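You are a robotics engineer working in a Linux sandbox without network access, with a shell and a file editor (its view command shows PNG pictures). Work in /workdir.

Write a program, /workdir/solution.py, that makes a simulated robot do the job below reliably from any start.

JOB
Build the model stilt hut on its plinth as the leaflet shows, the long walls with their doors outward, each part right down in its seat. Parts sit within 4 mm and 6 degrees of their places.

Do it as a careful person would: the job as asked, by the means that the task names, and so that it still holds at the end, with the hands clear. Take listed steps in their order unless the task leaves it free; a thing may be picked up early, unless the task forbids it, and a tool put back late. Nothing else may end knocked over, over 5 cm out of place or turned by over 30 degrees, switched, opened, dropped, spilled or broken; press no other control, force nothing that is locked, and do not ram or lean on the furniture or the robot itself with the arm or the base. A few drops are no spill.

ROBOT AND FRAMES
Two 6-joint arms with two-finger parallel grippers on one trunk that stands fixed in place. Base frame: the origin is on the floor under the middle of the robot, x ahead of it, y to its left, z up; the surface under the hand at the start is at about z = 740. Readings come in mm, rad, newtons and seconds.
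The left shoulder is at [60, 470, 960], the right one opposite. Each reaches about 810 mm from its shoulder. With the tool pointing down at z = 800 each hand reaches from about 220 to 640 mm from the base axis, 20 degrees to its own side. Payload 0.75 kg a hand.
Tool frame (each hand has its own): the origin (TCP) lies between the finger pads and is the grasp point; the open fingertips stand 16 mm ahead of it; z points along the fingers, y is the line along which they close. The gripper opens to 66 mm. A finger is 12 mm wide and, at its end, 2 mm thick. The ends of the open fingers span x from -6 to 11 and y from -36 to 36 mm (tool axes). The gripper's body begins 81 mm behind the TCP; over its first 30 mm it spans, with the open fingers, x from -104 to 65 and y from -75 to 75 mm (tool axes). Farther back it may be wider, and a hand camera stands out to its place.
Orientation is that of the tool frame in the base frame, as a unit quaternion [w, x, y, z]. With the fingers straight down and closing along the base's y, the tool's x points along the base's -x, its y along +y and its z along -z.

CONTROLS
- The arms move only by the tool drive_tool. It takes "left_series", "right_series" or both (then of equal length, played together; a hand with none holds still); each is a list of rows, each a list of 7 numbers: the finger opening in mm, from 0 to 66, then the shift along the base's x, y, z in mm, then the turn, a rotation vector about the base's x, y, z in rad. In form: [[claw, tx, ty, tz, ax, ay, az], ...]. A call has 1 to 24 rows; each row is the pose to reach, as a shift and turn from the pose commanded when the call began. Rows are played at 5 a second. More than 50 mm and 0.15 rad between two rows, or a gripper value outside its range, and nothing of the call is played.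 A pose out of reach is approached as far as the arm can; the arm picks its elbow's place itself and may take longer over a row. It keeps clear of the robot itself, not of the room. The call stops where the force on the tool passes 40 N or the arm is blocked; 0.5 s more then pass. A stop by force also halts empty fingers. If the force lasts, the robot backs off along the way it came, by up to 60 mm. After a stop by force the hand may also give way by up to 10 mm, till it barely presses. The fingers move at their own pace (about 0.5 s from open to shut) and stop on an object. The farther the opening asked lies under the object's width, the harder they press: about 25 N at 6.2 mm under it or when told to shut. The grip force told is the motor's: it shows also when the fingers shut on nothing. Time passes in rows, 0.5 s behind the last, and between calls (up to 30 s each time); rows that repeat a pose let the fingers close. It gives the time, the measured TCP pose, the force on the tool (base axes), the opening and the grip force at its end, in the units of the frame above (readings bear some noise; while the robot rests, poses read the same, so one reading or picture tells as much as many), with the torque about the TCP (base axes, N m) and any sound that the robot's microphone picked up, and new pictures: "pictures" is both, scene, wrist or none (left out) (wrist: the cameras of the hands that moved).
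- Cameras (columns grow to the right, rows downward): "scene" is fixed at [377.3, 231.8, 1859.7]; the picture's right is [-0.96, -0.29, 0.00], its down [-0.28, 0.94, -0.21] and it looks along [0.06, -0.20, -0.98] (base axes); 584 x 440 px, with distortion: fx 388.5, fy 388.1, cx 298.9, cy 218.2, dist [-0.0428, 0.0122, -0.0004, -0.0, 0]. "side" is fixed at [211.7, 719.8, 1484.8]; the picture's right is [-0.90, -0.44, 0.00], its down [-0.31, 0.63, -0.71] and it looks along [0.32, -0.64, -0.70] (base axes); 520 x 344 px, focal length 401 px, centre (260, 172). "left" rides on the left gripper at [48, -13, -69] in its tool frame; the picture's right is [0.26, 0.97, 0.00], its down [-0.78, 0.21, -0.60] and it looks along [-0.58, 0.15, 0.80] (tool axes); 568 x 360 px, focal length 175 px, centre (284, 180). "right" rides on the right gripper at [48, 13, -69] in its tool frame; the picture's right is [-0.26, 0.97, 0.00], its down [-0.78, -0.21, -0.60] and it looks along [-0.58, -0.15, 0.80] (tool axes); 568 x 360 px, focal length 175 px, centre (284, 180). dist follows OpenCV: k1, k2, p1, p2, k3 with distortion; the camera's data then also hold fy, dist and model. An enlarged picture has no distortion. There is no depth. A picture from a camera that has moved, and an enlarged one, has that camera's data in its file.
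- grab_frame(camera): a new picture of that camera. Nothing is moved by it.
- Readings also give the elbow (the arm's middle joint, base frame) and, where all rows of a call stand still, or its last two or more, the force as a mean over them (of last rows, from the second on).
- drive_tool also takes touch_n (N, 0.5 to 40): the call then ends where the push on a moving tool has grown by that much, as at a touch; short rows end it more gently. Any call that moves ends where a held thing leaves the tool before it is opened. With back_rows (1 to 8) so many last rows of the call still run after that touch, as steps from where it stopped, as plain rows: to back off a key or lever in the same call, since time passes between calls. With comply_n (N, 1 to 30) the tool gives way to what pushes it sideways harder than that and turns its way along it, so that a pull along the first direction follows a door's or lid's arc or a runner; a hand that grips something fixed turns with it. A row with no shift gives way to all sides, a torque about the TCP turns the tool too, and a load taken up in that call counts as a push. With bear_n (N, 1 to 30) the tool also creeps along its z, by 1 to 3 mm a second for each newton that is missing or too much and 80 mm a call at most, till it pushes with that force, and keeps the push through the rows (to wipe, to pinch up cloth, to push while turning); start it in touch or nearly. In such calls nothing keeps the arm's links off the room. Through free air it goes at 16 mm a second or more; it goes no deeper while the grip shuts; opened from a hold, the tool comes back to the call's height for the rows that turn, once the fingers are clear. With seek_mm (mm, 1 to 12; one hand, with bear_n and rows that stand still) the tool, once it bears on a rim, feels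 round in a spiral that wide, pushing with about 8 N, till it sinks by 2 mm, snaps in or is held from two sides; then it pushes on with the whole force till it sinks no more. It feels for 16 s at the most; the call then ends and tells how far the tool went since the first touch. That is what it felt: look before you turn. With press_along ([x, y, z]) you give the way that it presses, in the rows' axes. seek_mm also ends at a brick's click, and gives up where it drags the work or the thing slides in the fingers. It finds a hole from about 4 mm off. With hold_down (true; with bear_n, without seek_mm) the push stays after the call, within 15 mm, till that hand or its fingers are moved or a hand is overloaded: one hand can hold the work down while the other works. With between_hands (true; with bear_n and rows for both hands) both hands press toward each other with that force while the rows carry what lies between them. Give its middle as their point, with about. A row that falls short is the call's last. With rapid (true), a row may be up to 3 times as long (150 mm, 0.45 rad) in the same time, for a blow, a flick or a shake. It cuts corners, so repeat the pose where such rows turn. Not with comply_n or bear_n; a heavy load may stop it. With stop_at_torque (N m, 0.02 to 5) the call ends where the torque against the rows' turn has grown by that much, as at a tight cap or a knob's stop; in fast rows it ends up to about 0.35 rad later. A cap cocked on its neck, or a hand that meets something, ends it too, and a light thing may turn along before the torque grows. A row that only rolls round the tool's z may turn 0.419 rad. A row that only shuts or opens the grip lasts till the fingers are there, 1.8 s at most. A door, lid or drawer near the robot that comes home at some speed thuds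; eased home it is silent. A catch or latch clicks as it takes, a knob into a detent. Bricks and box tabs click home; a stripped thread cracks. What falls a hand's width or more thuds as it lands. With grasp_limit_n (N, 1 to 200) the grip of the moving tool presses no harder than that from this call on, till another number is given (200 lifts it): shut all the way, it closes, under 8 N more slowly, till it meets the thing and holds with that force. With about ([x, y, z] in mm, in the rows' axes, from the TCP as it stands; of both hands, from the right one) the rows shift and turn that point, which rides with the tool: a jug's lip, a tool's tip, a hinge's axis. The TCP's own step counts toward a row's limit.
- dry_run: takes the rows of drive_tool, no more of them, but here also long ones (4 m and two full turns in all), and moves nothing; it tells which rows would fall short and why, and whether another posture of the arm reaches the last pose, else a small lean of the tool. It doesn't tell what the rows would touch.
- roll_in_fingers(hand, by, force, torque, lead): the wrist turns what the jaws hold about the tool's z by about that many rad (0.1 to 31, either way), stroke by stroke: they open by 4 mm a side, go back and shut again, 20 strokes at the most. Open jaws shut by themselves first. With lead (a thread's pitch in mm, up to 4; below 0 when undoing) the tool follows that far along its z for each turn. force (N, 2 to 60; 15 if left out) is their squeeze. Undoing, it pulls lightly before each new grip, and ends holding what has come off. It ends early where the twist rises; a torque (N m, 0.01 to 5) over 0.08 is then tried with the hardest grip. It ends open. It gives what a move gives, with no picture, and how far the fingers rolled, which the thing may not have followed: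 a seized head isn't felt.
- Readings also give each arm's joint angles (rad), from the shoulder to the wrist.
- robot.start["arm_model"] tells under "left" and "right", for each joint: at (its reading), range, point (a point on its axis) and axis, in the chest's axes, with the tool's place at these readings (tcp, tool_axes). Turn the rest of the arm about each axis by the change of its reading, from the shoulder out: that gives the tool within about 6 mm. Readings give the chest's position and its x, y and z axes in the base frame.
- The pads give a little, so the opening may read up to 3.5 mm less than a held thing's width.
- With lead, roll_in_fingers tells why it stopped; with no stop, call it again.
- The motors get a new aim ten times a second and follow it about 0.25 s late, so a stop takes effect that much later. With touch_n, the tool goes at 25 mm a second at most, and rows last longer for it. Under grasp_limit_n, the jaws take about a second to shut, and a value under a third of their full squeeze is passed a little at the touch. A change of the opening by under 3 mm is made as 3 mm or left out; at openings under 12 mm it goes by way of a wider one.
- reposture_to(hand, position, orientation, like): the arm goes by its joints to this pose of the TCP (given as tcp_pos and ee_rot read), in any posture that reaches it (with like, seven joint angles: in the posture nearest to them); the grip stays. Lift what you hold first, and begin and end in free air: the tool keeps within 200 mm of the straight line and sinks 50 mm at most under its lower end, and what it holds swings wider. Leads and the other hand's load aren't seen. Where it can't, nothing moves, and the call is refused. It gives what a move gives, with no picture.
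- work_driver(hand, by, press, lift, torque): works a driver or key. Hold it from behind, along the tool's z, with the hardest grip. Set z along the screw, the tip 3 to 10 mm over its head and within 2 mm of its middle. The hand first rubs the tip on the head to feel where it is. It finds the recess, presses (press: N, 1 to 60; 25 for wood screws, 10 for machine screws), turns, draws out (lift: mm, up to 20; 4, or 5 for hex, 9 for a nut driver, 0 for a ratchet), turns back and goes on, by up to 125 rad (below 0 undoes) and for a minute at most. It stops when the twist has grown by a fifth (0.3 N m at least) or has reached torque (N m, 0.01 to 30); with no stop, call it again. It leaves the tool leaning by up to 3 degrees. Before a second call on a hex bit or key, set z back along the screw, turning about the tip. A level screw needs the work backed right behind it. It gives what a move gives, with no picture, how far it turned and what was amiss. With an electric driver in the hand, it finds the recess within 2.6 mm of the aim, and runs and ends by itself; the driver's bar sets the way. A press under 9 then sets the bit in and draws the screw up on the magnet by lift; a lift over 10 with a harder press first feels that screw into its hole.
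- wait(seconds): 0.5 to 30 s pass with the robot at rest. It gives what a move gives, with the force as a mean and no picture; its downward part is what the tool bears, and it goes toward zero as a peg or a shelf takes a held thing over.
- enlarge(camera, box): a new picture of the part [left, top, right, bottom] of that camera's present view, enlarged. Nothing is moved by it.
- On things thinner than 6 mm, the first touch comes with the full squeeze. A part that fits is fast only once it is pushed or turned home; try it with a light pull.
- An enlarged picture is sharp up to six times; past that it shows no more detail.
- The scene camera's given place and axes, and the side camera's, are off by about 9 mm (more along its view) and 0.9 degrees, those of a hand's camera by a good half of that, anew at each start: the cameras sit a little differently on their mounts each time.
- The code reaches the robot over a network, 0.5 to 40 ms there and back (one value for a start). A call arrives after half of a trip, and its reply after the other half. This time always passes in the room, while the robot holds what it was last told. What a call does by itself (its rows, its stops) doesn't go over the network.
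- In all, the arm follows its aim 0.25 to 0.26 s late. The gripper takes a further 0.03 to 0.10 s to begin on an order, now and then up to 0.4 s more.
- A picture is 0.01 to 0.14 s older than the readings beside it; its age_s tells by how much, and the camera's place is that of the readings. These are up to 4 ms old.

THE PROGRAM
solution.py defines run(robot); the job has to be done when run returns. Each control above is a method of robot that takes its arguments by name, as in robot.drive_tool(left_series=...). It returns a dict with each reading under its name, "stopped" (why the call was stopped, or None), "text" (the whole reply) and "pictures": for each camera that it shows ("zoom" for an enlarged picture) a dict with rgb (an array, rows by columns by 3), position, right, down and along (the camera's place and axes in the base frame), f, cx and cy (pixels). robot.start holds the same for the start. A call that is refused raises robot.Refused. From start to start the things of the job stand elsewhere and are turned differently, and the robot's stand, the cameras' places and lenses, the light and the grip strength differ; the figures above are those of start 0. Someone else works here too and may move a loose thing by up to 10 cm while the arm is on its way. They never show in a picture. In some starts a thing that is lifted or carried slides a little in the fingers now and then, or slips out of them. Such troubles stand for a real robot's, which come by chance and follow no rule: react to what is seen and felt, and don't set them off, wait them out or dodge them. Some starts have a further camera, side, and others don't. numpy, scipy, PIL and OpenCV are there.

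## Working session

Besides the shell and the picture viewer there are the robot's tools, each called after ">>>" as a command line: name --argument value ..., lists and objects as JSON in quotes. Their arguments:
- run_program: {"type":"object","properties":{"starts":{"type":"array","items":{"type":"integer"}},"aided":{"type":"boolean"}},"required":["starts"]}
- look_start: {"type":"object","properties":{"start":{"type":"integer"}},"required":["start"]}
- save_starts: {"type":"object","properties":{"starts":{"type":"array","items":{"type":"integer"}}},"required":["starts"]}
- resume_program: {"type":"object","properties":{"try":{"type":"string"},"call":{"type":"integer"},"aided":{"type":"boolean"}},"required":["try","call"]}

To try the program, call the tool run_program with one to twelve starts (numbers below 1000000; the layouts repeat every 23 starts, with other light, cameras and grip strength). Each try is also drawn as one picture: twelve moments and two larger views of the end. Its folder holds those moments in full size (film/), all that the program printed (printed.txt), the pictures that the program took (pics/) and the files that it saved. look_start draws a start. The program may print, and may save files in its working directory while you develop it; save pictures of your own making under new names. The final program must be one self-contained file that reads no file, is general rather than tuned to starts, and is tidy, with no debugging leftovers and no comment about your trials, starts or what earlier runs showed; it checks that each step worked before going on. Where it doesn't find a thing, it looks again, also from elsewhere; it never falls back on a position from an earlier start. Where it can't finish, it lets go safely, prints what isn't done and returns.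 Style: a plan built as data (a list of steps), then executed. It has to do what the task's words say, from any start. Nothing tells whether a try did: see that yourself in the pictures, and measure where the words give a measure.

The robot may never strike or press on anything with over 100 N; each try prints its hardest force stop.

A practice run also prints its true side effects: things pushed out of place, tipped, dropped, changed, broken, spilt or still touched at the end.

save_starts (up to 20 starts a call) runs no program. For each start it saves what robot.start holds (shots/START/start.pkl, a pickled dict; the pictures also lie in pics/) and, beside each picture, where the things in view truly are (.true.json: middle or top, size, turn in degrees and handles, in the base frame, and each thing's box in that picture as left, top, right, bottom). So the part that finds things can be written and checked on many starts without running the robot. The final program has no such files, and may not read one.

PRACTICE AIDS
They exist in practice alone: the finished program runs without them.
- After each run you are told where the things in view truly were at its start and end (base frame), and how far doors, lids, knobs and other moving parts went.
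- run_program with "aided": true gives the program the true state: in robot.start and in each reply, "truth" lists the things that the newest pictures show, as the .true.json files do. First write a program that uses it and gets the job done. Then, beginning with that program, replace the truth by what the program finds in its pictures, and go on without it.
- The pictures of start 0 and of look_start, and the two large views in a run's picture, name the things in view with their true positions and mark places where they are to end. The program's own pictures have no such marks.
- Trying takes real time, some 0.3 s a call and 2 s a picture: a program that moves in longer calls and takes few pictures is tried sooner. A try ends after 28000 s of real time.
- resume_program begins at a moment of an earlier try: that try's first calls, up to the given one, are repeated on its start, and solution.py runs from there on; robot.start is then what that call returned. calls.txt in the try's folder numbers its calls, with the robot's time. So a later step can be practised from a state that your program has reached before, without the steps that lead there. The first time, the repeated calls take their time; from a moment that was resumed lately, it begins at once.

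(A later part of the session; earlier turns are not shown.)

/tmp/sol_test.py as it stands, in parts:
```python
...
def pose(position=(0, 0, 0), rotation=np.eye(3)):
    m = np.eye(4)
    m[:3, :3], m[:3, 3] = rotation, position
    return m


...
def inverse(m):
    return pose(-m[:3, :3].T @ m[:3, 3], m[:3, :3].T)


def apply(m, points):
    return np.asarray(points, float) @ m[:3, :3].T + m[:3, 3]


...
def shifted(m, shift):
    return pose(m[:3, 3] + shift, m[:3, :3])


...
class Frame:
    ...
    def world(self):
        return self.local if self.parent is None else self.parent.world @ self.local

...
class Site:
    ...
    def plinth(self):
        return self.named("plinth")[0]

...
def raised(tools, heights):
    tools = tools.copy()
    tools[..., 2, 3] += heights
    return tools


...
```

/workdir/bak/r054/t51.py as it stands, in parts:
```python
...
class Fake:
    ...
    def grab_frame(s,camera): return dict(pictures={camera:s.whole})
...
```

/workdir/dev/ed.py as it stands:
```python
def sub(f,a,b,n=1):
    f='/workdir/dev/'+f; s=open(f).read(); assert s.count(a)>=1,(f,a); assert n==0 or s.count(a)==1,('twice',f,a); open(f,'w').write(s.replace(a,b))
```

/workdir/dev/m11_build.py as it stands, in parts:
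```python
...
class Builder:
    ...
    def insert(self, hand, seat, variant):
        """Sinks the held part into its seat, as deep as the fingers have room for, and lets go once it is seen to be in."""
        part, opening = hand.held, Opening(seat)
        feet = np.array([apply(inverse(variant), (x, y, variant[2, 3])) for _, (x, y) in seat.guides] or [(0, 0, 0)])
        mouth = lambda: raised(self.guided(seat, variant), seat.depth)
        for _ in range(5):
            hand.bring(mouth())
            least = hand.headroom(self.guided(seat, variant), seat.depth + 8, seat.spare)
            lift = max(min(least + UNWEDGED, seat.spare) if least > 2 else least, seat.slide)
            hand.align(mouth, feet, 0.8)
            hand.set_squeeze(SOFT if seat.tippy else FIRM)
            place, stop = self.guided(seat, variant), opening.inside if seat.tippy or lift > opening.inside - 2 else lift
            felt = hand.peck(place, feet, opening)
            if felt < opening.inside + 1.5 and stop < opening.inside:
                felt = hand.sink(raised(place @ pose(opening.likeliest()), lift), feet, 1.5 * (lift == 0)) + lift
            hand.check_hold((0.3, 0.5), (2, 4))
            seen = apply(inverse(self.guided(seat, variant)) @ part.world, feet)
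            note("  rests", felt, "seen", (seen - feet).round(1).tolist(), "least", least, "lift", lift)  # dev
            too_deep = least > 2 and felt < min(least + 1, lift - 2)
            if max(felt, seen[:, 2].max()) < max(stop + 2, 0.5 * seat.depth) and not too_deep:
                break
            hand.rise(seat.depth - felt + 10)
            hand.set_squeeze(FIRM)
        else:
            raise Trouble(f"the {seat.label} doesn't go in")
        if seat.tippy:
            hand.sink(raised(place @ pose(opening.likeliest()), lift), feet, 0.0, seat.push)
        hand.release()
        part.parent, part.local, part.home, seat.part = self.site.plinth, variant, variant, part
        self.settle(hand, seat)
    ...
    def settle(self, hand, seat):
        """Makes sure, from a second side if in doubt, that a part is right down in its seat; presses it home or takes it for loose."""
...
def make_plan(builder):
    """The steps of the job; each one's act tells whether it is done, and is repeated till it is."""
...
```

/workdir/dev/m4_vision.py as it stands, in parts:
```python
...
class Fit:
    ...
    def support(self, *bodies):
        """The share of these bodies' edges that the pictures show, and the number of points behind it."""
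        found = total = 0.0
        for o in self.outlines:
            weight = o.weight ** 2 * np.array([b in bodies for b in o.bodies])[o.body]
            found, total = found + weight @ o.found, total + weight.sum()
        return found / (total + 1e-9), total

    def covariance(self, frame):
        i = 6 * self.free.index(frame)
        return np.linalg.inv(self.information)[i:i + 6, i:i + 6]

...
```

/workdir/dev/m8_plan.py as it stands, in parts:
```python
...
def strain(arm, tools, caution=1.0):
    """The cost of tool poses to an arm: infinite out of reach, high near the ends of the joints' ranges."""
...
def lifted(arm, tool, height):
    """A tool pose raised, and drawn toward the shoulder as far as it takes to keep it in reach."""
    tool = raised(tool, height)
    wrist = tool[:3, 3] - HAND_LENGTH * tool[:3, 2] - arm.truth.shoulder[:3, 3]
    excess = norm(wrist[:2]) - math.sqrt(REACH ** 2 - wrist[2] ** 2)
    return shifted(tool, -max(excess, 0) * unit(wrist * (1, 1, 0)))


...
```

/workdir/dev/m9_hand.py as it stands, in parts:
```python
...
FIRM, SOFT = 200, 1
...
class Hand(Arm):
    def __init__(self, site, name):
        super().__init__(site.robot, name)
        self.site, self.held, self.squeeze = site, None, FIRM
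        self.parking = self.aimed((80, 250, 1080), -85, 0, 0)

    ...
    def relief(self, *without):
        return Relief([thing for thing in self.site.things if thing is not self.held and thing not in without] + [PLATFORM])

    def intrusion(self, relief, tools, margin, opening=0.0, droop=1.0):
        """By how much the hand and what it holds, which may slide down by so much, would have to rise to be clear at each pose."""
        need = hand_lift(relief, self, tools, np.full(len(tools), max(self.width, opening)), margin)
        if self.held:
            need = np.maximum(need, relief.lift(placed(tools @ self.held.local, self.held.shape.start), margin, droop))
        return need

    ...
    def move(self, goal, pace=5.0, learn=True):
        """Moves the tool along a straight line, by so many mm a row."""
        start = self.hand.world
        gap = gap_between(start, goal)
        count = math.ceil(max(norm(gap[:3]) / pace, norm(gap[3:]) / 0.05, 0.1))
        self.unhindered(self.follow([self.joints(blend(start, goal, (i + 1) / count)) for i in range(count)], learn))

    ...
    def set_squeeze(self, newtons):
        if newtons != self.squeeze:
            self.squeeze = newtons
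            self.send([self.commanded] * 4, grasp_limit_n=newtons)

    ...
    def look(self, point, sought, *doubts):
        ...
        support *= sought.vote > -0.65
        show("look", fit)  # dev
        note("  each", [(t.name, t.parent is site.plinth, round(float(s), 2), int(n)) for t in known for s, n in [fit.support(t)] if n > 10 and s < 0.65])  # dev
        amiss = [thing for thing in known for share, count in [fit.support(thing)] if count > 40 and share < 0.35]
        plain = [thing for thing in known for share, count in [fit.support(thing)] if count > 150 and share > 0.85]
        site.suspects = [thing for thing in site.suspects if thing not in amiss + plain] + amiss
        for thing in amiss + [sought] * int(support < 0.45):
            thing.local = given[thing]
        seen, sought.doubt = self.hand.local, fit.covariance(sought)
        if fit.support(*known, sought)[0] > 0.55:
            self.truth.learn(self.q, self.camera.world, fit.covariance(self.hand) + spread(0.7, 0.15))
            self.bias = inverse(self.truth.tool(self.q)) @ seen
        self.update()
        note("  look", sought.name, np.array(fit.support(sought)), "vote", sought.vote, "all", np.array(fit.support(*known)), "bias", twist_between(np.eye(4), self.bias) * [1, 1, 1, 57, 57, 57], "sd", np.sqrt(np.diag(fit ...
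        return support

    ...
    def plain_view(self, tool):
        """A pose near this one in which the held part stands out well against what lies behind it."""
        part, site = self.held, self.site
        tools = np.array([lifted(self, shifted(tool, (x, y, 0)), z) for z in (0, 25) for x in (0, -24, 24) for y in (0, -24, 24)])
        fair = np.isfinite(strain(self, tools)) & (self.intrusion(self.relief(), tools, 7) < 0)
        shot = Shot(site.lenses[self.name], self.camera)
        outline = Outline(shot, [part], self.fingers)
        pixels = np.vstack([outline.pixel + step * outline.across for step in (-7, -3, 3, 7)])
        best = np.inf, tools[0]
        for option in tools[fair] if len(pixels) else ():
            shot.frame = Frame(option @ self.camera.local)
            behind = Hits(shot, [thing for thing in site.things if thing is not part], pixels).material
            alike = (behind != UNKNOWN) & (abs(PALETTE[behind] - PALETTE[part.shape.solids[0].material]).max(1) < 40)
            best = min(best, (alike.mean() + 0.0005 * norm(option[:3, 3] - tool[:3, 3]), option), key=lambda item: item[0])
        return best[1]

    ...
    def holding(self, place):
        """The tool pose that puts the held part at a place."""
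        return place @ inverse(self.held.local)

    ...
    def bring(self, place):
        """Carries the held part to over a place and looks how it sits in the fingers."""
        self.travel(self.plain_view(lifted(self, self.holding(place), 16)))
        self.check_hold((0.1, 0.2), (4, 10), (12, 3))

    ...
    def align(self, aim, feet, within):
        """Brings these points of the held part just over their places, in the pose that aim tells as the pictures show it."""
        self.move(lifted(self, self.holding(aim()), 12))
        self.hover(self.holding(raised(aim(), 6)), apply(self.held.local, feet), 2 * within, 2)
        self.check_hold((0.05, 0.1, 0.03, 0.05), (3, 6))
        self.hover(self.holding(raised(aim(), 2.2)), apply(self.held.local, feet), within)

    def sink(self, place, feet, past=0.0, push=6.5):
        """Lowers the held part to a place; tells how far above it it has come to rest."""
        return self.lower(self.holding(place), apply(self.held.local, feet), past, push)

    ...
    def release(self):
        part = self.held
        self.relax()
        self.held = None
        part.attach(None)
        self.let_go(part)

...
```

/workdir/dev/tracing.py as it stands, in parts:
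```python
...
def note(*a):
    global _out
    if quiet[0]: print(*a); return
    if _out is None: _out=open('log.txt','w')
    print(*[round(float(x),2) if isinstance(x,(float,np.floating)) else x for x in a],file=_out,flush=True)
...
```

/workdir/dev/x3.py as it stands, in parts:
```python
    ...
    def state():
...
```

```bash
cd /workdir; cat dev/runner.py; cat dev/m7_site.py
```

```text
import sys; sys.path.insert(0,'/workdir/dev')
from m11_build import *
import harness, traceback, os, json
def run(robot):
    cfg=json.load(open('/workdir/dev/cfg.json'))
    robot=harness.Counting(robot); first=0
    if robot.start['t']>0:
        name,first=harness.match(cfg['runs'],robot.start['t']); note('resumed',name,first)
        b,robot.n=harness.load(robot,'/workdir/runs/%s/ck%02d.pkl'%(name,first))
        if 'steps' in cfg: cfg['last']=first+cfg['steps']
    else: b=Builder(robot)
    robot.builder=b; robot.chaos=cfg.get('chaos')
    plan=make_plan(b)
    for i,step in list(enumerate(plan))[first:cfg.get('last',99)]:
        harness.save(robot,(b,robot.n),'ck%02d.pkl'%i); note('STEP',i,step.title.replace(' ','_')[-12:],'call',robot.n)
        try:
            if not carry_out(b,step): note('TROUBLE gave up'); print('gave up',step.title); carry_out(b,plan[-1]); break
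        except Exception: note(traceback.format_exc()); print('crash'); break
from m6_arm import *
from tracing import note, show  # dev
# ---------------------------------------------------------------- what stands where


class Trouble(Exception):
    """Things aren't as they should be; the step has to begin again."""


def planar(body, shift, turn, rise=0.05, lean=0.05):
    """Covariance, in a body's own axes, of sliding and turning on a level surface."""
    axes = np.kron(np.eye(2), body.world[:3, :3])
    return axes.T @ spread(shift, turn, rise, lean) @ axes


def lengthwise(body, shift):
    """Covariance, in a body's own axes, of sliding on a level surface the way that its outline changes least."""
    way = np.eye(6)[(np.ptp(body.shape.corners, axis=0) * (abs(body.world[2, :3]) < 0.7)).argmax()]
    return np.outer(way, way) * shift ** 2


def footprint(body):
    return cv2.convexHull(body.corners[:, :2].astype(np.float32))


def common_area(a, b):
    return cv2.intersectConvexConvex(footprint(a), footprint(b))[0]


class Site:
    """The table and the things on it, as the cameras show them."""

    def __init__(self, robot):
        self.robot, self.lenses = robot, robot.start["pictures"]
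        self.scene = Frame(camera_pose(self.lenses["scene"]))
        self.table = Body("table", SHAPES["table"], upright(570, 0, TABLE_Z))
        self.things, self.refuted, self.suspects = [], [], []

    def named(self, *kinds):
        return [thing for thing in self.things if thing.name in kinds]

    @property
    def plinth(self):
        return self.named("plinth")[0]

    def enlarge(self, camera, middle, zoom):
        size = np.array(self.lenses[camera]["rgb"].shape[1::-1])
        part = np.rint(size / zoom).astype(int)
        corner = np.clip(np.rint(middle - part / 2).astype(int), 0, size - part)
        return self.robot.enlarge(camera=camera, box=[*corner.tolist(), *(corner + part).tolist()])["pictures"]["zoom"]

    def panorama(self, camera, frame):
        """The tints of a sharp picture of as much of the table as a camera has in view."""
        whole = self.robot.grab_frame(camera=camera)["pictures"][camera]
        shot, distance = Shot(whole, frame), 1.1 * (frame.world[2, 3] - TABLE_Z)
        zoom = float(np.clip(distance / shot.f, 2, 3.5))
        area = [(x, y, 0) for x in range(-340, 341, 20) for y in range(-700, 701, 20)]
        wanted = shot.project(apply(self.table.world, area + [(x, y, 260) for x in (200, 280) for y in range(-300, 301, 20)]))
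        pitch = 0.9 * shot.size / zoom
        wanted = wanted[shot.holds(wanted, 0.05 * shot.size * (frame is not self.scene))]
        cells = np.unique((wanted - wanted.min(0)) // pitch, axis=0)
        tiles = [self.enlarge(camera, wanted.min(0) + (cell + 0.5) * pitch, zoom) for cell in cells]
        return Tints(Shot(stitch(whole, tiles), frame), distance)

    def ground(self):
        return Relief([thing for thing in self.things if thing.name != "leaflet"])

    def spots(self, pitch, anywhere):
        """Points all over the table before the leaflet; if anywhere, also on the things that stand there."""
        spots = apply(self.table.world, [(x, y, 0) for x in range(-296, 297, pitch) for y in range(-600, 601, pitch)])
        for leaflet in self.named("leaflet"):
            x, y, _ = apply(inverse(leaflet.world), spots).T
            spots = spots[(x < 0) | (abs(y) > leaflet.shape.high[1])]
        if not anywhere:
            return spots
        relief = self.ground()
        levels = [np.c_[spots[:, :2], relief.heights(spots, margin)] for margin in (0, 14)]
        return np.vstack([levels[0], levels[1][levels[1][:, 2] > levels[0][:, 2] + 8]])

    def rate(self, tints, body):
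        """Fits a body to the picture and tells how well its edges and colours agree, up to 2."""
        others = [thing for thing in self.things if thing is not body] + [self.table]
        doubt = planar(body, 4, 6, *(1, 7) * body.tumbled) if body.parent is None else spread(0.5, 0.1, 0.05, 2)
        fit = Fit([(tints.shot, [body])], {body: doubt}, others).search((3.0,), 300, 150).settle((6, 3))
        stamp = Stamp(tints.shot, body, others)
        return (fit.support(body)[0] + float(stamp.scores(tints, stamp.anchor[None])[0])) * min(1.0, 0.3 + stamp.in_view)

    def lacking(self, kind):
        return KIT.get(kind, 1) - len(self.named(kind))

    def find(self, tints, kind, anyhow=False, hidden_by=()):
        """Adds the missing things of a kind that the picture shows standing on the table or, if anyhow, resting in any way."""
        while self.lacking(kind):
            tints.cover(self.things + list(hidden_by), self.table)
            rests = RESTS[kind] if anyhow else [STANDING]
            spots = self.spots(8 if kind == "plinth" else 4, anyhow)
            places = likely_poses(tints, kind, rests, spots, 3 + 2 * len(rests) + 3 * self.lacking(kind))
            if kind == "flag":
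                places += [place @ upright(0, 0, 0, turn * DEG) for place in places[:1] for turn in range(15, 360, 15) if place[2, 2] > 0.99]
            hopefuls = [Body(kind, SHAPES[kind], place) for place in places]
            if anyhow:
                hopefuls += [Body(kind, SHAPES[kind], place, tumbled=True) for place in tumbled_poses(tints, kind, self.ground(), 14)]
            if not self.adopt(tints, kind, hopefuls, 0.85):
                return

    def find_in_rack(self, tints):
        for rack in self.named("rack") if self.lacking("stilt") else ():
            tints.cover([], self.table)
            self.adopt(tints, "stilt", [Body("stilt", SHAPES["stilt"], pose((46 * i, 0, RACK_FLOOR)), rack) for i in range(-2, 3)], 0.5)

    def adopt(self, tints, kind, hopefuls, least):
        """Takes the best rated of some bodies for real, as many as are missing; tells whether it took any."""
        unlikely = lambda body: 0.12 * body.tumbled + 0.08 * lean_of(body.world) / math.pi
        rated = sorted(((self.rate(tints, body) - unlikely(body), body) for body in hopefuls), key=lambda item: -item[0])
        note(kind, [(round(float(r), 2), *b.middle.round().astype(int).tolist(), round(lean_of(b.world) / DEG), "rT"[b.tumbled]) for r, b in rated[:self.lacking(kind) + 2]])  # dev
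        before = len(self.things)
        for rating, body in rated:
            if rating > max(least, 0.7 * rated[0][0]) and self.lacking(kind) and not self.clashes(body):
                self.things.append(body)
                body.sure = rating > least + 0.45 and not body.tumbled and lean_of(body.world) < 150 * DEG
                body.rating = rating  # dev
        return len(self.things) > before

    def clashes(self, body):
        """Whether a body would be where another one is, at the table's far edges, or where a closer look has shown none."""
        bottom, (x, y, _) = body.corners[:, 2].min(), apply(inverse(self.table.world), body.middle)
        rivals = [other for other in self.things if not body.rides_on(other) and other.corners[:, 2].max() > bottom + 12]
        overlaps = (common_area(body, other) / cv2.contourArea(footprint(body)) for other in rivals)
        return (max(overlaps, default=0) > (0.15 if bottom < TABLE_Z + 10 and not body.tumbled else 0.6)
                or x > self.table.shape.high[0] - 45 or abs(y) > self.table.shape.high[1] - 10
                or any(other.name == body.name and abs(other.corners - body.corners).max() < 5 for other in self.refuted))

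    def forget(self, body):
        self.things = [thing for thing in self.things if not thing.rides_on(body)]

    def reinstate(self):
        """Takes back the parts that a close look has shown but faintly, where no better ones have been found."""
        faint, self.refuted = [part for part in self.refuted if part.sure], []
        for part in sorted(faint, key=lambda part: -part.support):
            if self.lacking(part.name) and not self.clashes(part):
                self.things.append(part)

    def follow_plinth(self, tints):
        """Finds the plinth again, with what stands on it, if it has been moved."""
        plinth, given = self.plinth, self.plinth.local
        tints.cover([], self.table)
        best = self.rate(tints, plinth), plinth.local
        for plinth.local in likely_poses(tints, "plinth", [STANDING], self.spots(8, False), 8) if best[0] < 1.4 else ():
            best = max(best, (self.rate(tints, plinth), plinth.local), key=lambda item: item[0])
        note("  plinth", best[0], gap_between(given, best[1]) * [1, 1, 1, 57, 57, 57])  # dev
        plinth.local = best[1] if norm(best[1][:3, 3] - given[:3, 3]) > 3 else given

    def check(self, tints):
        """Follows the things off the plinth, and forgets those that the picture doesn't bear out."""
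        tints.cover([], self.table)
        for thing in [thing for thing in self.things if thing.name != "leaflet" and not thing.rides_on(self.plinth)]:
            given, corners = thing.local, thing.corners
            hidden = Stamp(tints.shot, thing, self.things).in_view < 0.5
            rating = self.rate(tints, thing) + 0.2 * (thing.parent is not None)
            if hidden or abs(thing.corners - corners).max() < 4:
                thing.local = given
            if rating < 0.8 and not hidden:
                note("  gone", thing.name, thing.world[:3, 3], rating)  # dev
                self.forget(thing)
            elif rating < 1.1:
                thing.sure = False

    def complete(self, tints, hidden_by=()):
        """Looks for all that is missing."""
        self.find(tints, "rack", False, hidden_by)
        self.find_in_rack(tints)
        for kind in KIT:
            self.find(tints, kind, True, hidden_by)
        show("review", Fit([(tints.shot, self.things + [self.table])], {}).settle((3,)))  # dev

    @property
    def whole(self):
        return not any(map(self.lacking, KIT))

    def find_leaflet(self, shot):
        """Tries the stand all along the back of the table and keeps the place where its rim shows best."""
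        leaflet = Body("leaflet", SHAPES["leaflet"], self.table.world @ upright(90, 0, 0))
        corners = leaflet.shape.solids[0].corners[[0, 3, 7, 4]]
        rim = np.concatenate([np.linspace(a, b, 40)[2:-2] for a, b in zip(corners, np.roll(corners, -1, 0))]).reshape(4, -1, 3)
        places = [self.table.world @ upright(x, y, 0, yaw * DEG)
                  for x in range(20, 170, 5) for y in range(-250, 251, 6) for yaw in range(-6, 7, 2)]
        pixels = shot.project(np.einsum("nij,skj->nski", np.array(places), np.c_["-1", rim, np.ones((4, 36, 1))])[..., :3])
        across = unit(pixels[:, :, -1:] - pixels[:, :, :1])[..., ::-1] * (1, -1)
        slopes = [look_up(image, pixels.reshape(len(places), -1, 2)).reshape(-1, 4, 36, 3) for image in shot.slope(3.0)[:2]]
        change = np.linalg.norm(slopes[0] * across[..., :1] + slopes[1] * across[..., 1:], axis=-1)
        scores = np.sqrt((change / (change + 0.1)).mean(2) + 0.05).sum(1)
        results = []
        for i in np.argsort(-scores)[:12]:
            leaflet.local = places[i]
            fit = Fit([(shot, [leaflet])], {leaflet: planar(leaflet, 4, 1)}, self.things + [self.table]).settle((8, 4))
            results.append((fit.support(leaflet)[0] + scores[i], leaflet.local))
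        note("leaflet", [(round(float(r), 2), *m[:2, 3].round().tolist()) for r, m in results[:5]])  # dev
        leaflet.local = max(results, key=lambda item: item[0])[1]
        self.things.append(leaflet)

    def level_camera(self, shot):
        """Corrects the scene camera's height and lean by the known sizes of the things, which all stand on the table."""
        things = [thing for thing in self.things if thing.name != "leaflet"]
        free = {thing: planar(thing, 15, 2) for thing in things if thing.parent is None}
        free[self.scene] = planar(self.scene, 0.1, 0.01, 10, 0.7)
        Fit([(shot, things)], free, self.things + [self.table]).settle((6, 3, 3))

    def first_survey(self):
        tints = self.panorama("scene", self.scene)
        self.table.local = tints.table_pose()
        for kind in ("plinth", "rack"):
            self.find(tints, kind)
        if self.lacking("plinth"):
            raise Trouble("the plinth isn't to be seen")
        self.level_camera(tints.shot)
        self.table.local = tints.table_pose()
        self.find_leaflet(tints.shot)
        self.find_in_rack(tints)
        for kind in KIT:
            if kind != "stilt":
                self.find(tints, kind)
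        self.level_camera(tints.shot)
        self.table.local = tints.table_pose()
        show("survey", Fit([(tints.shot, self.things + [self.table])], {}).settle((3,)))  # dev

    def hand_shot(self, arm, target=None, zoom=1.0):
        """A picture from a hand's camera, enlarged round a point if one is given."""
        if target is None:
            return Shot(self.robot.grab_frame(camera=arm.name)["pictures"][arm.name], arm.camera)
        middle = Shot(self.lenses[arm.name], arm.camera).project(target)
        return Shot(self.enlarge(arm.name, middle, zoom), arm.camera)

    def sight_fingers(self, arm):
        """Finds how the camera sits on the hand from the outline of the fingers."""
        shot = self.hand_shot(arm, apply(arm.hand.world, (0, 0, 0)), 2.0)
        free = {arm.camera: arm.truth.doubt(None) + spread(0.3, 0.1)}
        fit = Fit([(shot, arm.fingers)], free, [self.table]).search((12.0, 6.0, 3.0)).settle((8, 4, 3))
        support = fit.support(*arm.fingers)[0]
        show("fingers", fit)  # dev
        if support > 0.6:
            arm.truth.learn(None, *fit.evidence(arm.camera, spread(0.15, 0.1)))
        arm.update()
        return support > 0.6

    def sight_room(self, arm):
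        """Finds where a hand truly is from the things that its camera sees."""
        shot, best = self.hand_shot(arm), (0.0, None)
        things, doubt = [thing for thing in self.things if thing.name != "leaflet"], arm.truth.doubt(arm.q) + spread(1, 0.3)
        given, random = arm.camera.world, np.random.default_rng(1)
        for attempt in range(8):
            shot.frame = Frame(given @ nudge(random.multivariate_normal(np.zeros(6), doubt) * (attempt > 0)))
            fit = Fit([(shot, things)], {shot.frame: doubt}, self.things + arm.fingers + [self.table])
            support, count = fit.search((8.0, 5.0, 3.0)).settle((10, 4, 3)).support(*things)
            if support > best[0] and count > 60:
                best = support, fit.evidence(shot.frame, spread(0.4, 0.08))
            if best[0] > 0.68:
                break
        show("room", fit)  # dev
        note("room", attempt, round(best[0], 2), best[1] and twist_between(given, best[1][0]) * [1, 1, 1, 57, 57, 57])  # dev
        if best[0] > 0.55:
            arm.truth.learn(arm.q, *best[1])
        arm.update()
        return best[0] > 0.55
```

```bash
cd /workdir; cat dev/ed.py dev/harness.py dev/peek.py; python3 - <<'E'
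import sys; sys.path.insert(0,'dev')
from ed import sub
sub('m9_hand.py','''        fair = np.isfinite(strain(self, tools)) & (self.intrusion(self.relief(), tools, 7) < 0)
''','''        relief, halfway = self.relief(), np.array([shifted(option, (tool - option)[:3, 3] * (0.5, 0.5, 0)) for option in tools])
        fair = np.isfinite(strain(self, tools)) & (self.intrusion(relief, tools, 7) < 0) & (self.intrusion(relief, halfway, 7) < 0)
''')
sub('m9_hand.py','''        self.move(lifted(self, self.holding(aim()), 12))
''','''        self.move(lifted(self, self.holding(aim()), max((self.hand.world - self.holding(aim()))[2, 3] - 4, 12)))
''')
sub('m9_hand.py','''        seen, sought.doubt = self.hand.local, fit.covariance(sought)
''','''        seen, sought.doubt, self.agreement = self.hand.local, fit.covariance(sought), fit.support(*known)[0]
''')
sub('m9_hand.py','''        self.site, self.held, self.squeeze = site, None, FIRM
''','''        self.site, self.held, self.squeeze, self.agreement = site, None, FIRM, 1.0
''')
sub('m11_build.py','''            hand.align(mouth, feet, 0.8)
            hand.set_squeeze(SOFT if seat.tippy else FIRM)
''','''            hand.align(mouth, feet, 0.8)
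            undisturbed = hand.agreement
            hand.set_squeeze(SOFT if seat.tippy else FIRM)
''')
sub('m11_build.py','''            if max(felt, seen[:, 2].max()) < max(stop + 2, 0.5 * seat.depth) and not too_deep:
                break
''','''            tipping = seat.tippy and (abs(seen - feet)[:, :2].max() > 1.8 or hand.agreement < undisturbed - 0.12)
            if max(felt, seen[:, 2].max()) < max(stop + 2, 0.5 * seat.depth) and not too_deep and not tipping:
                break
''')
E
grep -n "def lifted" -A14 dev/m8_plan.py; grep -n "def support" -A12 dev/m4_vision.py
```

```text
def sub(f,a,b,n=1):
    f='/workdir/dev/'+f; s=open(f).read(); assert s.count(a)>=1,(f,a); assert n==0 or s.count(a)==1,('twice',f,a); open(f,'w').write(s.replace(a,b))
"dev runner with checkpoints"
import pickle, glob, os, traceback, time, json
import m3_kit, tracing
class P(pickle.Pickler):
    def persistent_id(s,o):
        if o is s.robot: return 'robot'
        for k,v in m3_kit.SHAPES.items():
            if o is v: return 'shape:'+k
class U(pickle.Unpickler):
    def persistent_load(s,i): return s.robot if i=='robot' else m3_kit.SHAPES[i[6:]]
def save(robot,obj,name):
    with open(name,'wb') as f: p=P(f); p.robot=robot; p.dump(obj)
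def load(robot,name):
    with open(name,'rb') as f: u=U(f); u.robot=robot; return u.load()
class Counting:
    "wraps the robot, counts calls"
    def __init__(s,robot,n=0): s._r=robot; s.n=n; s.start=robot.start; s.Refused=robot.Refused; s.truth=robot.start.get('truth')
    def __getattr__(s,k):
        f=getattr(s._r,k)
        def g(**a):
            if time.time()-tracing.T0>9000: raise RuntimeError('dev time cap')
            s.n+=1; r=spoil(s,k,f,a) or f(**a); record(s,k,a,r); s.truth=r.get('truth',s.truth)
            if r.get('stopped') or 'sound' in r.get('text','') or 'heard' in r.get('text',''): tracing.note('! call',s.n,k,repr(r.get('stopped')),'|',' / '.join(l for l in r['text'].split('\n') if not l.startswith(('left_','right_','chest','t:')))[:300])
            return r
        return g

def record(s,k,a,r):
    keep={n:(v.tolist() if hasattr(v,'tolist') else v) for n,v in r.items() if n.startswith(('left_','right_')) or n in('t','stopped')}
    b=getattr(s,'builder',None) if 'builder' in s.__dict__ else None
    st={h.name:dict(command=h.command.tolist(),slack=h.slack.state.tolist(),held=h.held and h.held.name) for h in b.hands} if b else None
    with open('calls.jsonl','a') as f: f.write(json.dumps([s.n,k,a,keep,st])+'\n')

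def spoil(s,k,f,a):
    "practice only: lets go of a carried part in mid-travel, as a slip does"
    c=s.__dict__.get('chaos')
    if not c or k!='drive_tool': return None
    key=next(x for x in a if x.endswith('_series')); h=next(h for h in s.builder.hands if key.startswith(h.name)); rows=a[key]
    if not h.held or sys._getframe(5).f_code.co_name!='travel' or len(rows)<9 or np.linalg.norm(rows[-1][1:3])<70: return None
    rnd=np.random.default_rng(int(h.reply['t']*10)+s.n+c.get('seed',0))
    if rnd.random()>c.get(h.held.name,c['p']): return None
    i=int(rnd.integers(3,min(13,len(rows)-4))); rows=[list(r) for r in rows[:i+4]]
    for r in rows[i:]: r[0]=min(66,h.width+14)
    f(**{key:rows}); s.n+=1
    r=f(**{key:[[0,0,0,0,0,0,0]]*3}); r['stopped']='CHAOS '+h.held.name
    return r
import sys, numpy as np
import m2_solid; m2_solid.Body.tumbled=False; m2_solid.Body.vote=0.0


def match(names,t):
    import re
    best=(1e9,)
    for n in names:
        times={int(l.split()[0]):float(l.split()[1]) for l in open('/workdir/runs/%s/calls.txt'%n) if l.split() and l.split()[0].isdigit()}
        for m in re.finditer(r'STEP (\d+) \S+ call (\d+)',open('/workdir/runs/%s/log.txt'%n).read()):
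            if int(m[2]) in times: best=min(best,(abs(times[int(m[2])]-t),n,int(m[1])))
    return best[1:]
def run(robot):
    t=robot.grab_frame(camera='scene')['truth']; t=t['things'] if isinstance(t,dict) else t
    print('; '.join('%s %s y%s t%s z%s'%(x['name'][-9:],[int(v) for v in x['centre']],int(x['yaw']),x['tilt'],[int(v) for v in x['foot_top_z']]) for x in t if x['centre'][2]>800))
67:def lifted(arm, tool, height):
68-    """A tool pose raised, and drawn toward the shoulder as far as it takes to keep it in reach."""
69-    tool = raised(tool, height)
70-    wrist = tool[:3, 3] - HAND_LENGTH * tool[:3, 2] - arm.truth.shoulder[:3, 3]
71-    excess = norm(wrist[:2]) - math.sqrt(REACH ** 2 - wrist[2] ** 2)
72-    return shifted(tool, -max(excess, 0) * unit(wrist * (1, 1, 0)))
73-
74-
75-def rate_tools(arm, relief, tools, openings, rise, spare=0.0, caution=1.0):
76-    """Costs of tool poses that the hand has to leave straight upward, and how far above each it may have to stay."""
77-    keys = np.round(np.c_[tools.reshape(-1, 16), openings] + 0.00123, 2)
78-    first, back = np.unique(keys, axis=0, return_index=True, return_inverse=True)[1:]
79-    tools, openings, back = tools[first], np.minimum(openings[first], WIDEST), back.ravel()
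80-    cost, lift = np.maximum(strain(arm, tools, caution), strain(arm, raised(tools, rise), caution)), np.zeros(len(tools))
81-    rows = np.flatnonzero(np.isfinite(cost))
272:    def support(self, *bodies):
273-        """The share of these bodies' edges that the pictures show, and the number of points behind it."""
274-        found = total = 0.0
275-        for o in self.outlines:
276-            weight = o.weight ** 2 * np.array([b in bodies for b in o.bodies])[o.body]
277-            found, total = found + weight @ o.found, total + weight.sum()
278-        return found / (total + 1e-9), total
279-
280-    def covariance(self, frame):
281-        i = 6 * self.free.index(frame)
282-        return np.linalg.inv(self.information)[i:i + 6, i:i + 6]
283-
284-    def evidence(self, frame, floor):
```

```bash
cd /workdir; cat > dev/perch.py <<'E'
"practice only: leaves the first railing on top of its pegs"
from m11_build import *
def install(b,robot,offsets):
    real=Builder.insert; state={'done':False}
    def insert(self,hand,seat,variant):
        if state['done'] or not seat.tippy: return real(self,hand,seat,variant)
        state['done']=True; part=hand.held
        dx,dy,dz=offsets[int(hand.reply['t'])%len(offsets)]; dx*=np.sign(seat.place[0,3]-HUT_X)
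        note('PERCH',dx,dy,dz,seat.label)
        feet=np.array([apply(inverse(variant),(x,y,variant[2,3])) for _,(x,y) in seat.guides])
        mouth=lambda: raised(self.site.plinth.world@pose((dx,dy,0))@variant,seat.depth)
        hand.bring(mouth()); hand.align(mouth,feet,0.8); hand.set_squeeze(SOFT); hand.sink(raised(mouth(),-dz),feet,0,3.0); hand.release()
        t=robot.grab_frame(camera='scene').get('truth')
        if t:
            t=t['things'] if isinstance(t,dict) else t
            for x in t:
                if 'rail' in x['name']: note('TRUE',x['name'],apply(inverse(self.site.plinth.world@seat.place),np.array(x['centre'],float)),'yaw',x['yaw'],'tilt',x['tilt'],x['foot_top_z'])
        part.parent,part.local,part.home,seat.part=self.site.plinth,variant,variant,part
        self.settle(hand,seat)
    Builder.insert=insert
E
python3 - <<'E'
import sys; sys.path.insert(0,'dev')
from ed import sub
sub('runner.py','''    plan=make_plan(b)
''','''    if 'perch' in cfg:
        import perch; perch.install(b,robot,cfg['perch'])
    plan=make_plan(b)
''')
E
cp dev/runner.py solution.py
for s in 164 166 171 172 176 177 178 179 181; do echo $s $(grep "^STEP 18" runs/065_start$s/log.txt); done
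echo '{"runs":["065_start164","065_start166","065_start171","065_start172","065_start176","065_start177","065_start178","065_start179"],"steps":1,"perch":[[-3,0,1],[3,0,1],[0,3,1],[-2.5,2,2],[2.5,-2,2],[-4,0,0],[4,1,0]]}' > dev/cfg.json
```

```text
164 STEP 18 13_(railing) call 648
166 STEP 18 13_(railing) call 778
171 STEP 18 13_(railing) call 819
172 STEP 18 13_(railing) call 781
176 STEP 18 13_(railing) call 717
177 STEP 18 13_(railing) call 668
178 STEP 18 13_(railing) call 649
179 STEP 18 13_(railing) call 702
181 STEP 18 13_(railing) call 681
```

>>> resume_program --try "065_start164" --call 648 --aided true

```text
start 164: the program ran to its end; ended at 770 s after 91 calls; force stops 0; side effects: none; picture: runs/066_start164/film.png
truly, at the start (base frame, mm): hut plinth middle [469.0, -38.0, 755.0], turned -88.0 degrees; dark stilt middle [329.0, 251.0, 782.0], turned -88.0 degrees; dark stilt middle [330.0, 205.0, 782.0], turned -88.0 degrees; dark stilt middle [331.0, 159.0, 782.0], turned -88.0 degrees; dark stilt middle [332.0, 113.0, 782.0], turned -88.0 degrees; dark beam middle [469.0, 227.0, 754.0], turned 90.0 degrees; deck board middle [630.0, 312.0, 747.0], turned 18.0 degrees; long wall middle [295.0, -250.0, 768.0], turned -68.0 degrees; white end wall middle [514.0, -228.0, 764.0], turned -112.0 degrees; roof half middle [287.0, -75.0, 762.0], turned -20.0 degrees; white railing middle [419.0, -314.0, 756.0], turned -66.0 degrees; dark beam middle [272.0, 209.0, 754.0], turned -174.0 degrees; deck board middle [420.0, 367.0, 747.0], turned 84.0 degrees; long wall middle [397.0, -230.0, 768.0], turned -16.0 degrees; white end wall middle [582.0, -276.0, 764.0], turned -105.0 degrees; roof half middle [438.0, -412.0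, 762.0], turned -51.0 degrees
truly, at the end (base frame, mm): hut plinth middle [469.0, -38.0, 755.0], turned -88.0 degrees; dark stilt middle [453.0, 8.0, 784.0], turned -11.0 degrees; dark stilt middle [456.0, -76.0, 784.0], turned 166.0 degrees; dark stilt middle [537.0, 12.0, 784.0], turned -166.0 degrees; dark stilt middle [540.0, -72.0, 784.0], turned -119.0 degrees; dark beam middle [495.0, 10.0, 826.0], turned 92.0 degrees; deck board middle [468.0, -33.0, 833.0], turned -88.0 degrees; long wall middle [470.0, -33.0, 862.0], turned -88.0 degrees; white end wall middle [498.0, -74.0, 858.0], turned -88.0 degrees; roof half middle [287.0, -75.0, 762.0], turned -20.0 degrees; white railing middle [506.0, -195.0, 747.0], turned -97.0 degrees; dark beam middle [499.0, -74.0, 826.0], turned 92.0 degrees; deck board middle [525.0, -30.0, 833.0], turned 92.0 degrees; long wall middle [524.0, -31.0, 862.0], turned 93.0 degrees; white end wall middle [494.0, 10.0, 858.0], turned -88.0 degrees; roof half middle [438.0, -412.0, 762.0], turned -51.0 degrees
seat part 13 (railing): the right railing isn't right in its seat
```

>>> resume_program --try "065_start177" --call 668 --aided true

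```text
start 177: the program ran to its end; ended at 788 s after 102 calls; force stops 0; side effects: none; picture: runs/067_start177/film.png
truly, at the start (base frame, mm): hut plinth middle [419.0, 25.0, 755.0], turned -167.0 degrees; dark stilt middle [315.0, 321.0, 782.0], turned -90.0 degrees; dark stilt middle [315.0, 275.0, 782.0], turned -90.0 degrees; dark stilt middle [315.0, 229.0, 782.0], turned -90.0 degrees; dark stilt middle [315.0, 183.0, 782.0], turned -90.0 degrees; dark beam middle [419.0, 223.0, 754.0], turned 90.0 degrees; deck board middle [461.0, 328.0, 747.0], turned -11.0 degrees; long wall middle [292.0, -187.0, 768.0], turned -82.0 degrees; white end wall middle [422.0, -146.0, 764.0], turned -78.0 degrees; roof half middle [551.0, -188.0, 762.0], turned 126.0 degrees; white railing middle [475.0, -428.0, 756.0], turned -179.0 degrees; dark beam middle [665.0, 325.0, 754.0], turned -166.0 degrees; deck board middle [481.0, 461.0, 747.0], turned -34.0 degrees; long wall middle [370.0, -179.0, 768.0], turned 95.0 degrees; white end wall middle [383.0, -303.0, 764.0], turned -124.0 degrees; roof half middle [557.0, -308.0, 762.0], turned 69.0 degrees
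truly, at the end (base frame, mm): hut plinth middle [419.0, 25.0, 755.0], turned -167.0 degrees; dark stilt middle [379.0, 31.0, 784.0], turned 117.0 degrees; dark stilt middle [398.0, -51.0, 784.0], turned 151.0 degrees; dark stilt middle [461.0, 50.0, 784.0], turned 164.0 degrees; dark stilt middle [480.0, -32.0, 784.0], turned 180.0 degrees; dark beam middle [471.0, 9.0, 826.0], turned -167.0 degrees; deck board middle [424.0, 28.0, 833.0], turned -167.0 degrees; long wall middle [424.0, 26.0, 862.0], turned -167.0 degrees; white end wall middle [389.0, -10.0, 858.0], turned 13.0 degrees; roof half middle [551.0, -188.0, 762.0], turned 126.0 degrees; white railing middle [507.0, 17.0, 850.0], turned 12.0 degrees; dark beam middle [389.0, -10.0, 826.0], turned -167.0 degrees; deck board middle [436.0, -28.0, 833.0], turned 13.0 degrees; long wall middle [436.0, -26.0, 862.0], turned 13.0 degrees; white end wall middle [471.0, 9.0, 858.0], turned -167.0 degrees; roof half middle [557.0, -308.0, 762.0], turned 69.0 degrees
seat part 13 (railing): the left railing isn't right in its seat
```

>>> resume_program --try "065_start178" --call 649 --aided true

```text
start 178: the program ran to its end; ended at 3384 s after 1092 calls; force stops 0; side effects: none; picture: runs/068_start178/film.png
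truly, at the start (base frame, mm): hut plinth middle [477.0, 76.0, 755.0], turned 175.0 degrees; dark stilt middle [321.0, 310.0, 782.0], turned -91.0 degrees; dark stilt middle [320.0, 264.0, 782.0], turned -91.0 degrees; dark stilt middle [319.0, 218.0, 782.0], turned -91.0 degrees; dark stilt middle [319.0, 172.0, 782.0], turned -91.0 degrees; dark beam middle [437.0, 333.0, 754.0], turned -89.0 degrees; deck board middle [508.0, 429.0, 747.0], turned -4.0 degrees; long wall middle [305.0, -127.0, 768.0], turned -76.0 degrees; white end wall middle [424.0, -95.0, 764.0], turned -41.0 degrees; roof half middle [290.0, 7.0, 762.0], turned -75.0 degrees; white railing middle [451.0, -388.0, 756.0], turned -169.0 degrees; dark beam middle [269.0, 261.0, 754.0], turned 2.0 degrees; deck board middle [425.0, 559.0, 747.0], turned 40.0 degrees; long wall middle [363.0, -145.0, 768.0], turned 81.0 degrees; white end wall middle [519.0, -135.0, 764.0], turned 80.0 degrees; roof half middle [551.0, -246.0, 762.0], turned -10.0 degrees
truly, at the end (base frame, mm): hut plinth middle [476.0, 76.0, 755.0], turned 175.0 degrees; dark stilt middle [432.0, 10.0, 785.0], turned 142.0 degrees; dark stilt middle [440.0, 94.0, 785.0], turned 29.0 degrees; dark stilt middle [518.0, 2.0, 785.0], turned 164.0 degrees; dark stilt middle [526.0, 85.0, 785.0], turned -174.0 degrees; dark beam middle [517.0, 42.0, 824.0], turned 163.0 degrees; deck board middle [473.0, 32.0, 841.0], turned 155.0 degrees; long wall middle [378.0, 315.0, 768.0], turned 83.0 degrees; white end wall middle [497.0, 78.0, 847.0], turned 143.0 degrees; roof half middle [290.0, 7.0, 762.0], turned -75.0 degrees; white railing middle [537.0, -135.0, 756.0], turned -104.0 degrees; dark beam middle [434.0, 53.0,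 826.0], turned 175.0 degrees; deck board middle [490.0, 86.0, 841.0], turned 154.0 degrees; long wall middle [459.0, 199.0, 763.0], turned 175.0 degrees; white end wall middle [534.0, 214.0, 760.0], turned -133.0 degrees; roof half middle [551.0, -246.0, 762.0], turned -10.0 degrees
seat part 13 (railing): the left railing isn't right in its seat
seat part 13 (railing): there is no room to take the railing this way
seat part 13 (railing): there is no room to take the railing this way
seat part 13 (railing): there is no free way for the hand
seat part 13 (railing): the right end wall isn't right in its seat
seat part 13 (railing): the left end wall isn't right in its seat
seat part 13 (railing): the back long wall isn't right in its seat
seat part 13 (railing): the front long wall isn't right in its seat
seat part 13 (railing): there is no room to set the wall down as it is held
gave up seat part 13 (railing)
```

>>> resume_program --try "065_start179" --call 702 --aided true

```text
start 179: the program ran to its end; ended at 838 s after 114 calls; force stops 0; side effects: none; picture: runs/069_start179/film.png
truly, at the start (base frame, mm): hut plinth middle [458.0, 73.0, 755.0], turned -90.0 degrees; dark stilt middle [290.0, 380.0, 782.0], turned -93.0 degrees; dark stilt middle [287.0, 334.0, 782.0], turned -93.0 degrees; dark stilt middle [285.0, 288.0, 782.0], turned -93.0 degrees; dark stilt middle [282.0, 242.0, 782.0], turned -93.0 degrees; dark beam middle [410.0, 253.0, 754.0], turned -125.0 degrees; deck board middle [464.0, 371.0, 747.0], turned 1.0 degrees; long wall middle [318.0, -60.0, 768.0], turned -81.0 degrees; white end wall middle [431.0, -85.0, 764.0], turned 109.0 degrees; roof half middle [542.0, -124.0, 762.0], turned -91.0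 degrees; white railing middle [474.0, -240.0, 756.0], turned -102.0 degrees; dark beam middle [299.0, 522.0, 754.0], turned -23.0 degrees; deck board middle [564.0, 494.0, 747.0], turned 167.0 degrees; long wall middle [369.0, -115.0, 768.0], turned -91.0 degrees; white end wall middle [448.0, -179.0, 764.0], turned 178.0 degrees; roof half middle [616.0, -228.0, 762.0], turned 129.0 degrees
truly, at the end (base frame, mm): hut plinth middle [458.0, 73.0, 755.0], turned -90.0 degrees; dark stilt middle [444.0, 120.0, 784.0], turned 14.0 degrees; dark stilt middle [444.0, 36.0, 784.0], turned 135.0 degrees; dark stilt middle [528.0, 120.0, 784.0], turned 166.0 degrees; dark stilt middle [528.0, 36.0, 784.0], turned 166.0 degrees; dark beam middle [486.0, 120.0, 826.0], turned -90.0 degrees; deck board middle [515.0, 78.0, 833.0], turned 90.0 degrees; long wall middle [513.0, 78.0, 862.0], turned 90.0 degrees; white end wall middle [486.0, 120.0, 858.0], turned 91.0 degrees; roof half middle [542.0, -124.0, 762.0], turned -90.0 degrees; white railing middle [488.0, -76.0, 747.0], turned 107.0 degrees; dark beam middle [487.0, 36.0, 826.0], turned 90.0 degrees; deck board middle [458.0, 78.0, 833.0], turned 90.0 degrees; long wall middle [460.0, 77.0, 862.0], turned -90.0 degrees; white end wall middle [486.0, 36.0, 858.0], turned 91.0 degrees; roof half middle [616.0, -228.0, 762.0], turned 129.0 degrees
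seat part 13 (railing): the right railing isn't right in its seat
```

```bash
cd /workdir; for r in $(ls -d runs/06[6-9]*); do echo $r; grep "PERCH\|TRUE\|^==\|TROUBLE\|seated\|gone\|refuted\|^railing" $r/log.txt | cut -c1-170 | head -40; done
```

```text
runs/066_start164
== right railing right cost 1.55 tilt 12.0 at [ 0.    5.88 41.5 ]   t 666.3
PERCH 3.0 0 1 right railing
TRUE white railing [ 72.47  -6.87 -86.4 ] yaw -97.0 tilt 95 [738.0, 757.0]
  seated 0.0 [0. 0. 0. 0. 0. 0.]
  seated 0.0 [0. 0. 0. 0. 0. 0.]
  seated 0.0 [0. 0. 0. 0. 0. 0.]
  seated 0.0 [0. 0. 0. 0. 0. 0.]
TROUBLE the right railing isn't right in its seat
  gone railing [ 509.16 -137.35  833.47] -0.22
railing [(1.61, 516, -206, 747, 95, 'r'), (1.59, 516, -206, 747, 95, 'r'), (1.56, 515, -206, 752, 78, 'T')]
== right railing right cost 1.75 tilt 12.0 at [ 0.    5.88 41.5 ]   t 721.8
  seated 0.87 [-0.26  0.06  1.21  0.32  0.73  0.8 ]
runs/067_start177
== left railing right cost 3.78 tilt 40.0 at [  0.   -44.67  39.26]   t 665.0
PERCH -3.0 0 1 left railing
TRUE white railing [125.92 429.4  -78.12] yaw -179.0 tilt 0 [740.0, 772.0]
  seated 0.0 [0. 0. 0. 0. 0. 0.]
  seated 0.0 [0. 0. 0. 0. 0. 0.]
  seated 0.0 [0. 0. 0. 0. 0. 0.]
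  seated 0.0 [0. 0. 0. 0. 0. 0.]
TROUBLE the left railing isn't right in its seat
  gone railing [498.01  20.6  833.51] -0.64
railing [(1.55, 584, 27, 755, 66, 'T'), (1.46, 583, 27, 757, 117, 'T'), (1.34, 585, 28, 747, 95, 'r')]
== examine railing [569.6   30.5  748.65]
== left railing right cost 3.89 tilt 40.0 at [ 0.   44.67 39.26]   t 750.7
  seated 0.91 [-0.22  0.54  0.97  0.2   0.66 -0.76]
runs/068_start178
== left railing right cost 4.17 tilt 46.0 at [ 0.   45.14 38.32]   t 708.3
PERCH 4.0 0 0 left railing
TRUE white railing [ 73.63 440.66 -77.01] yaw -169.0 tilt 0 [740.0, 772.0]
  seated 0.56 [ 2.81  0.21 -0.52 -0.61 -1.86  0.36]
  seated 0.64 [18.96  4.97  9.67 -1.54 -3.35  0.17]
  seated 0.67 [19.73 -5.45 16.29 -0.34 -5.47  0.23]
  seated 0.33 [0. 0. 0. 0. 0. 0.]
TROUBLE the left railing isn't right in its seat
== examine railing [ 454.02 -385.76  740.  ]
  refuted
== examine railing [552.88  41.87 833.36]
  refuted
== examine flag [569.85 317.51 740.  ]
railing [(1.37, 457, -384, 757, 17, 'T'), (1.33, 457, -385, 757, 17, 'T'), (1.08, 455, -383, 759, 163, 'T'), (1.06, 440, -361, 800, 98, 'T')]
== examine railing [ 461.15 -382.49  742.21]
== examine railing [ 435.89 -345.46  801.98]
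  refuted
railing [(0.76, 553, 41, 849, 0, 'r'), (0.71, 550, 41, 849, 180, 'r'), (0.63, 550, 42, 849, 180, 'r')]
== search left ((480, 260, 960), 0, 0, 0)
railing [(0.3, 410, 236, 795, 90, 'r'), (0.3, 409, 236, 795, 90, 'r'), (0.27, 420, 250, 795, 90, 'r')]
== search left ((480, 260, 960), -90, 0, 0)
railing [(0.58, 302, -462, 747, 95, 'r'), (0.56, 495, 337, 795, 90, 'r'), (0.5, 301, -462, 747, 95, 'r')]
== search left ((400, 330, 960), 90, 0, 0)
railing [(0.71, 236, 343, 759, 14, 'T'), (0.7, 238, 293, 761, 18, 'T'), (0.67, 239, 340, 761, 169, 'T')]
== search left ((330, 230, 1000), -40, 0, 180)
railing [(0.45, 299, -37, 798, 99, 'T'), (0.35, 296, -48, 795, 90, 'r'), (0.34, 298, -41, 796, 96, 'T')]
== search left ((470, 60, 1000), -60, 25, 90)
railing [(0.74, 682, -174, 756, 180, 'r'), (0.73, 682, -174, 756, 180, 'r'), (0.7, 408, 187, 795, 90, 'r')]
== search right ((480, 260, 960), 0, 0, 0)
railing [(1.25, 515, -28, 758, 40, 'T'), (1.03, 516, -36, 767, 42, 'T'), (0.96, 515, -29, 756, 140, 'T')]
== examine railing [516.41 -17.74 745.54]
== RELAY railing right cost 8.93 tilt 0.0 at [ 0.  -2.  41.3]  FROM 25 TO 0 t 1030.1
TROUBLE there is no room to take the railing this way
  gone railing [513.04 -24.77 739.74] 0.64
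railing [(0.87, 555, 31, 847, 49, 'T'), (0.8, 553, 42, 849, 0, 'r'), (0.72, 550, 41, 849, 180, 'r')]
== examine flag [569.61 317.73 740.  ]
== search left ((480, 260, 960), 0, 0, 0)
railing [(0.19, 410, 238, 795, 90, 'r'), (0.18, 422, 244, 756, 0, 'r'), (0.16, 419, 243, 756, 180, 'r')]
== search left ((480, 260, 960), -90, 0, 0)
railing [(0.42, 522, 354, 759, 162, 'T'), (0.41, 492, 338, 795, 90, 'r'), (0.4, 291, -432, 747, 95, 'r')]
runs/069_start179
== right railing right cost 3.02 tilt 32.0 at [ 0.   -3.56 40.27]   t 728.4
PERCH 4.0 1 0 right railing
TRUE white railing [ 80.63   4.83 -84.77] yaw 111.0 tilt 93 [740.0, 758.0]
  seated 0.0 [0. 0. 0. 0. 0. 0.]
  seated 0.0 [0. 0. 0. 0. 0. 0.]
  seated 0.0 [0. 0. 0. 0. 0. 0.]
  seated 0.0 [0. 0. 0. 0. 0. 0.]
TROUBLE the right railing isn't right in its seat
  gone railing [483.14   4.09 833.71] -0.76
railing [(1.64, 485, -70, 747, 95, 'r'), (1.63, 485, -70, 747, 95, 'r'), (1.59, 485, -70, 747, 95, 'r')]
== right railing right cost 3.06 tilt 32.0 at [ 0.    3.56 40.27]   t 777.7
  seated 0.92 [ 0.22  0.12  1.21  0.37  0.26 -0.1 ]
```

```bash
cd /workdir; grep -n "PERCH" -A24 runs/068_start178/log.txt | grep "#\|seated\|PERCH"; cat dev/zm.py; grep -n "9000" dev/harness.py
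```

```text
26:PERCH 4.0 0 0 left railing
28-  #3 look t592
37-  #4 look t597
"zm.py out cols scale run ids... : montage of the zoom halves of fit overlays"
import sys,glob,cv2,numpy as np
out,cols,k,run=sys.argv[1],int(sys.argv[2]),float(sys.argv[3]),sys.argv[4]; ims=[]
for a in sys.argv[5:]:
    if not a.rstrip('wb').isdigit(): run=a; continue
    im=cv2.imread(glob.glob('runs/%s*/fits/%03d_*'%(run,int(a.rstrip('wb'))))[0]); h,w=im.shape[:2]
    if w>1000 and 'look' in glob.glob('runs/%s*/fits/%03d_*'%(run,int(a.rstrip('wb'))))[0]: im=im[:360,:568] if a.endswith('w') else im[:,568:]
    im=cv2.resize(im,None,fx=k,fy=k,interpolation=cv2.INTER_CUBIC if k>1 else cv2.INTER_AREA); cv2.putText(im,a,(4,16),0,.55,(255,0,255),2); ims.append(im)
H=max(i.shape[0] for i in ims); W=max(i.shape[1] for i in ims); ims=[np.pad(i,((0,H-i.shape[0]),(0,W-i.shape[1]),(0,0))) for i in ims]
ims+=[0*ims[0]]*(-len(ims)%cols); cv2.imwrite('v/'+out,np.vstack([np.hstack(ims[i:i+cols]) for i in range(0,len(ims),cols)]),[cv2.IMWRITE_JPEG_QUALITY,90])
21:            if time.time()-tracing.T0>9000: raise RuntimeError('dev time cap')
```

```bash
cd /workdir; grep -n "PERCH" -A60 runs/068_start178/log.txt | grep "#\|seated\|PERCH\|each" | head -20; python3 dev/zm.py a.jpg 2 1.0 068 3 4 5 6
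```

```text
26:PERCH 4.0 0 0 left railing
28-  #3 look t592
29-  each []
37-  #4 look t597
38-  each []
51-  #5 look t634
52-  each [('deck', True, 0.64, 26), ('wall', True, 0.59, 176)]
54-  seated 0.56 [ 2.81  0.21 -0.52 -0.61 -1.86  0.36]
58-  #6 look t644
59-  each []
61-  seated 0.64 [18.96  4.97  9.67 -1.54 -3.35  0.17]
65-  #7 look t645
66-  each [('wall', True, 0.65, 88)]
68-  seated 0.67 [19.73 -5.45 16.29 -0.34 -5.47  0.23]
72-  #8 look t653
73-  each [('deck', True, 0.08, 13)]
75-  seated 0.33 [0. 0. 0. 0. 0. 0.]
78-  #9 review t663
84-  #10 look t671
85-  each []
```

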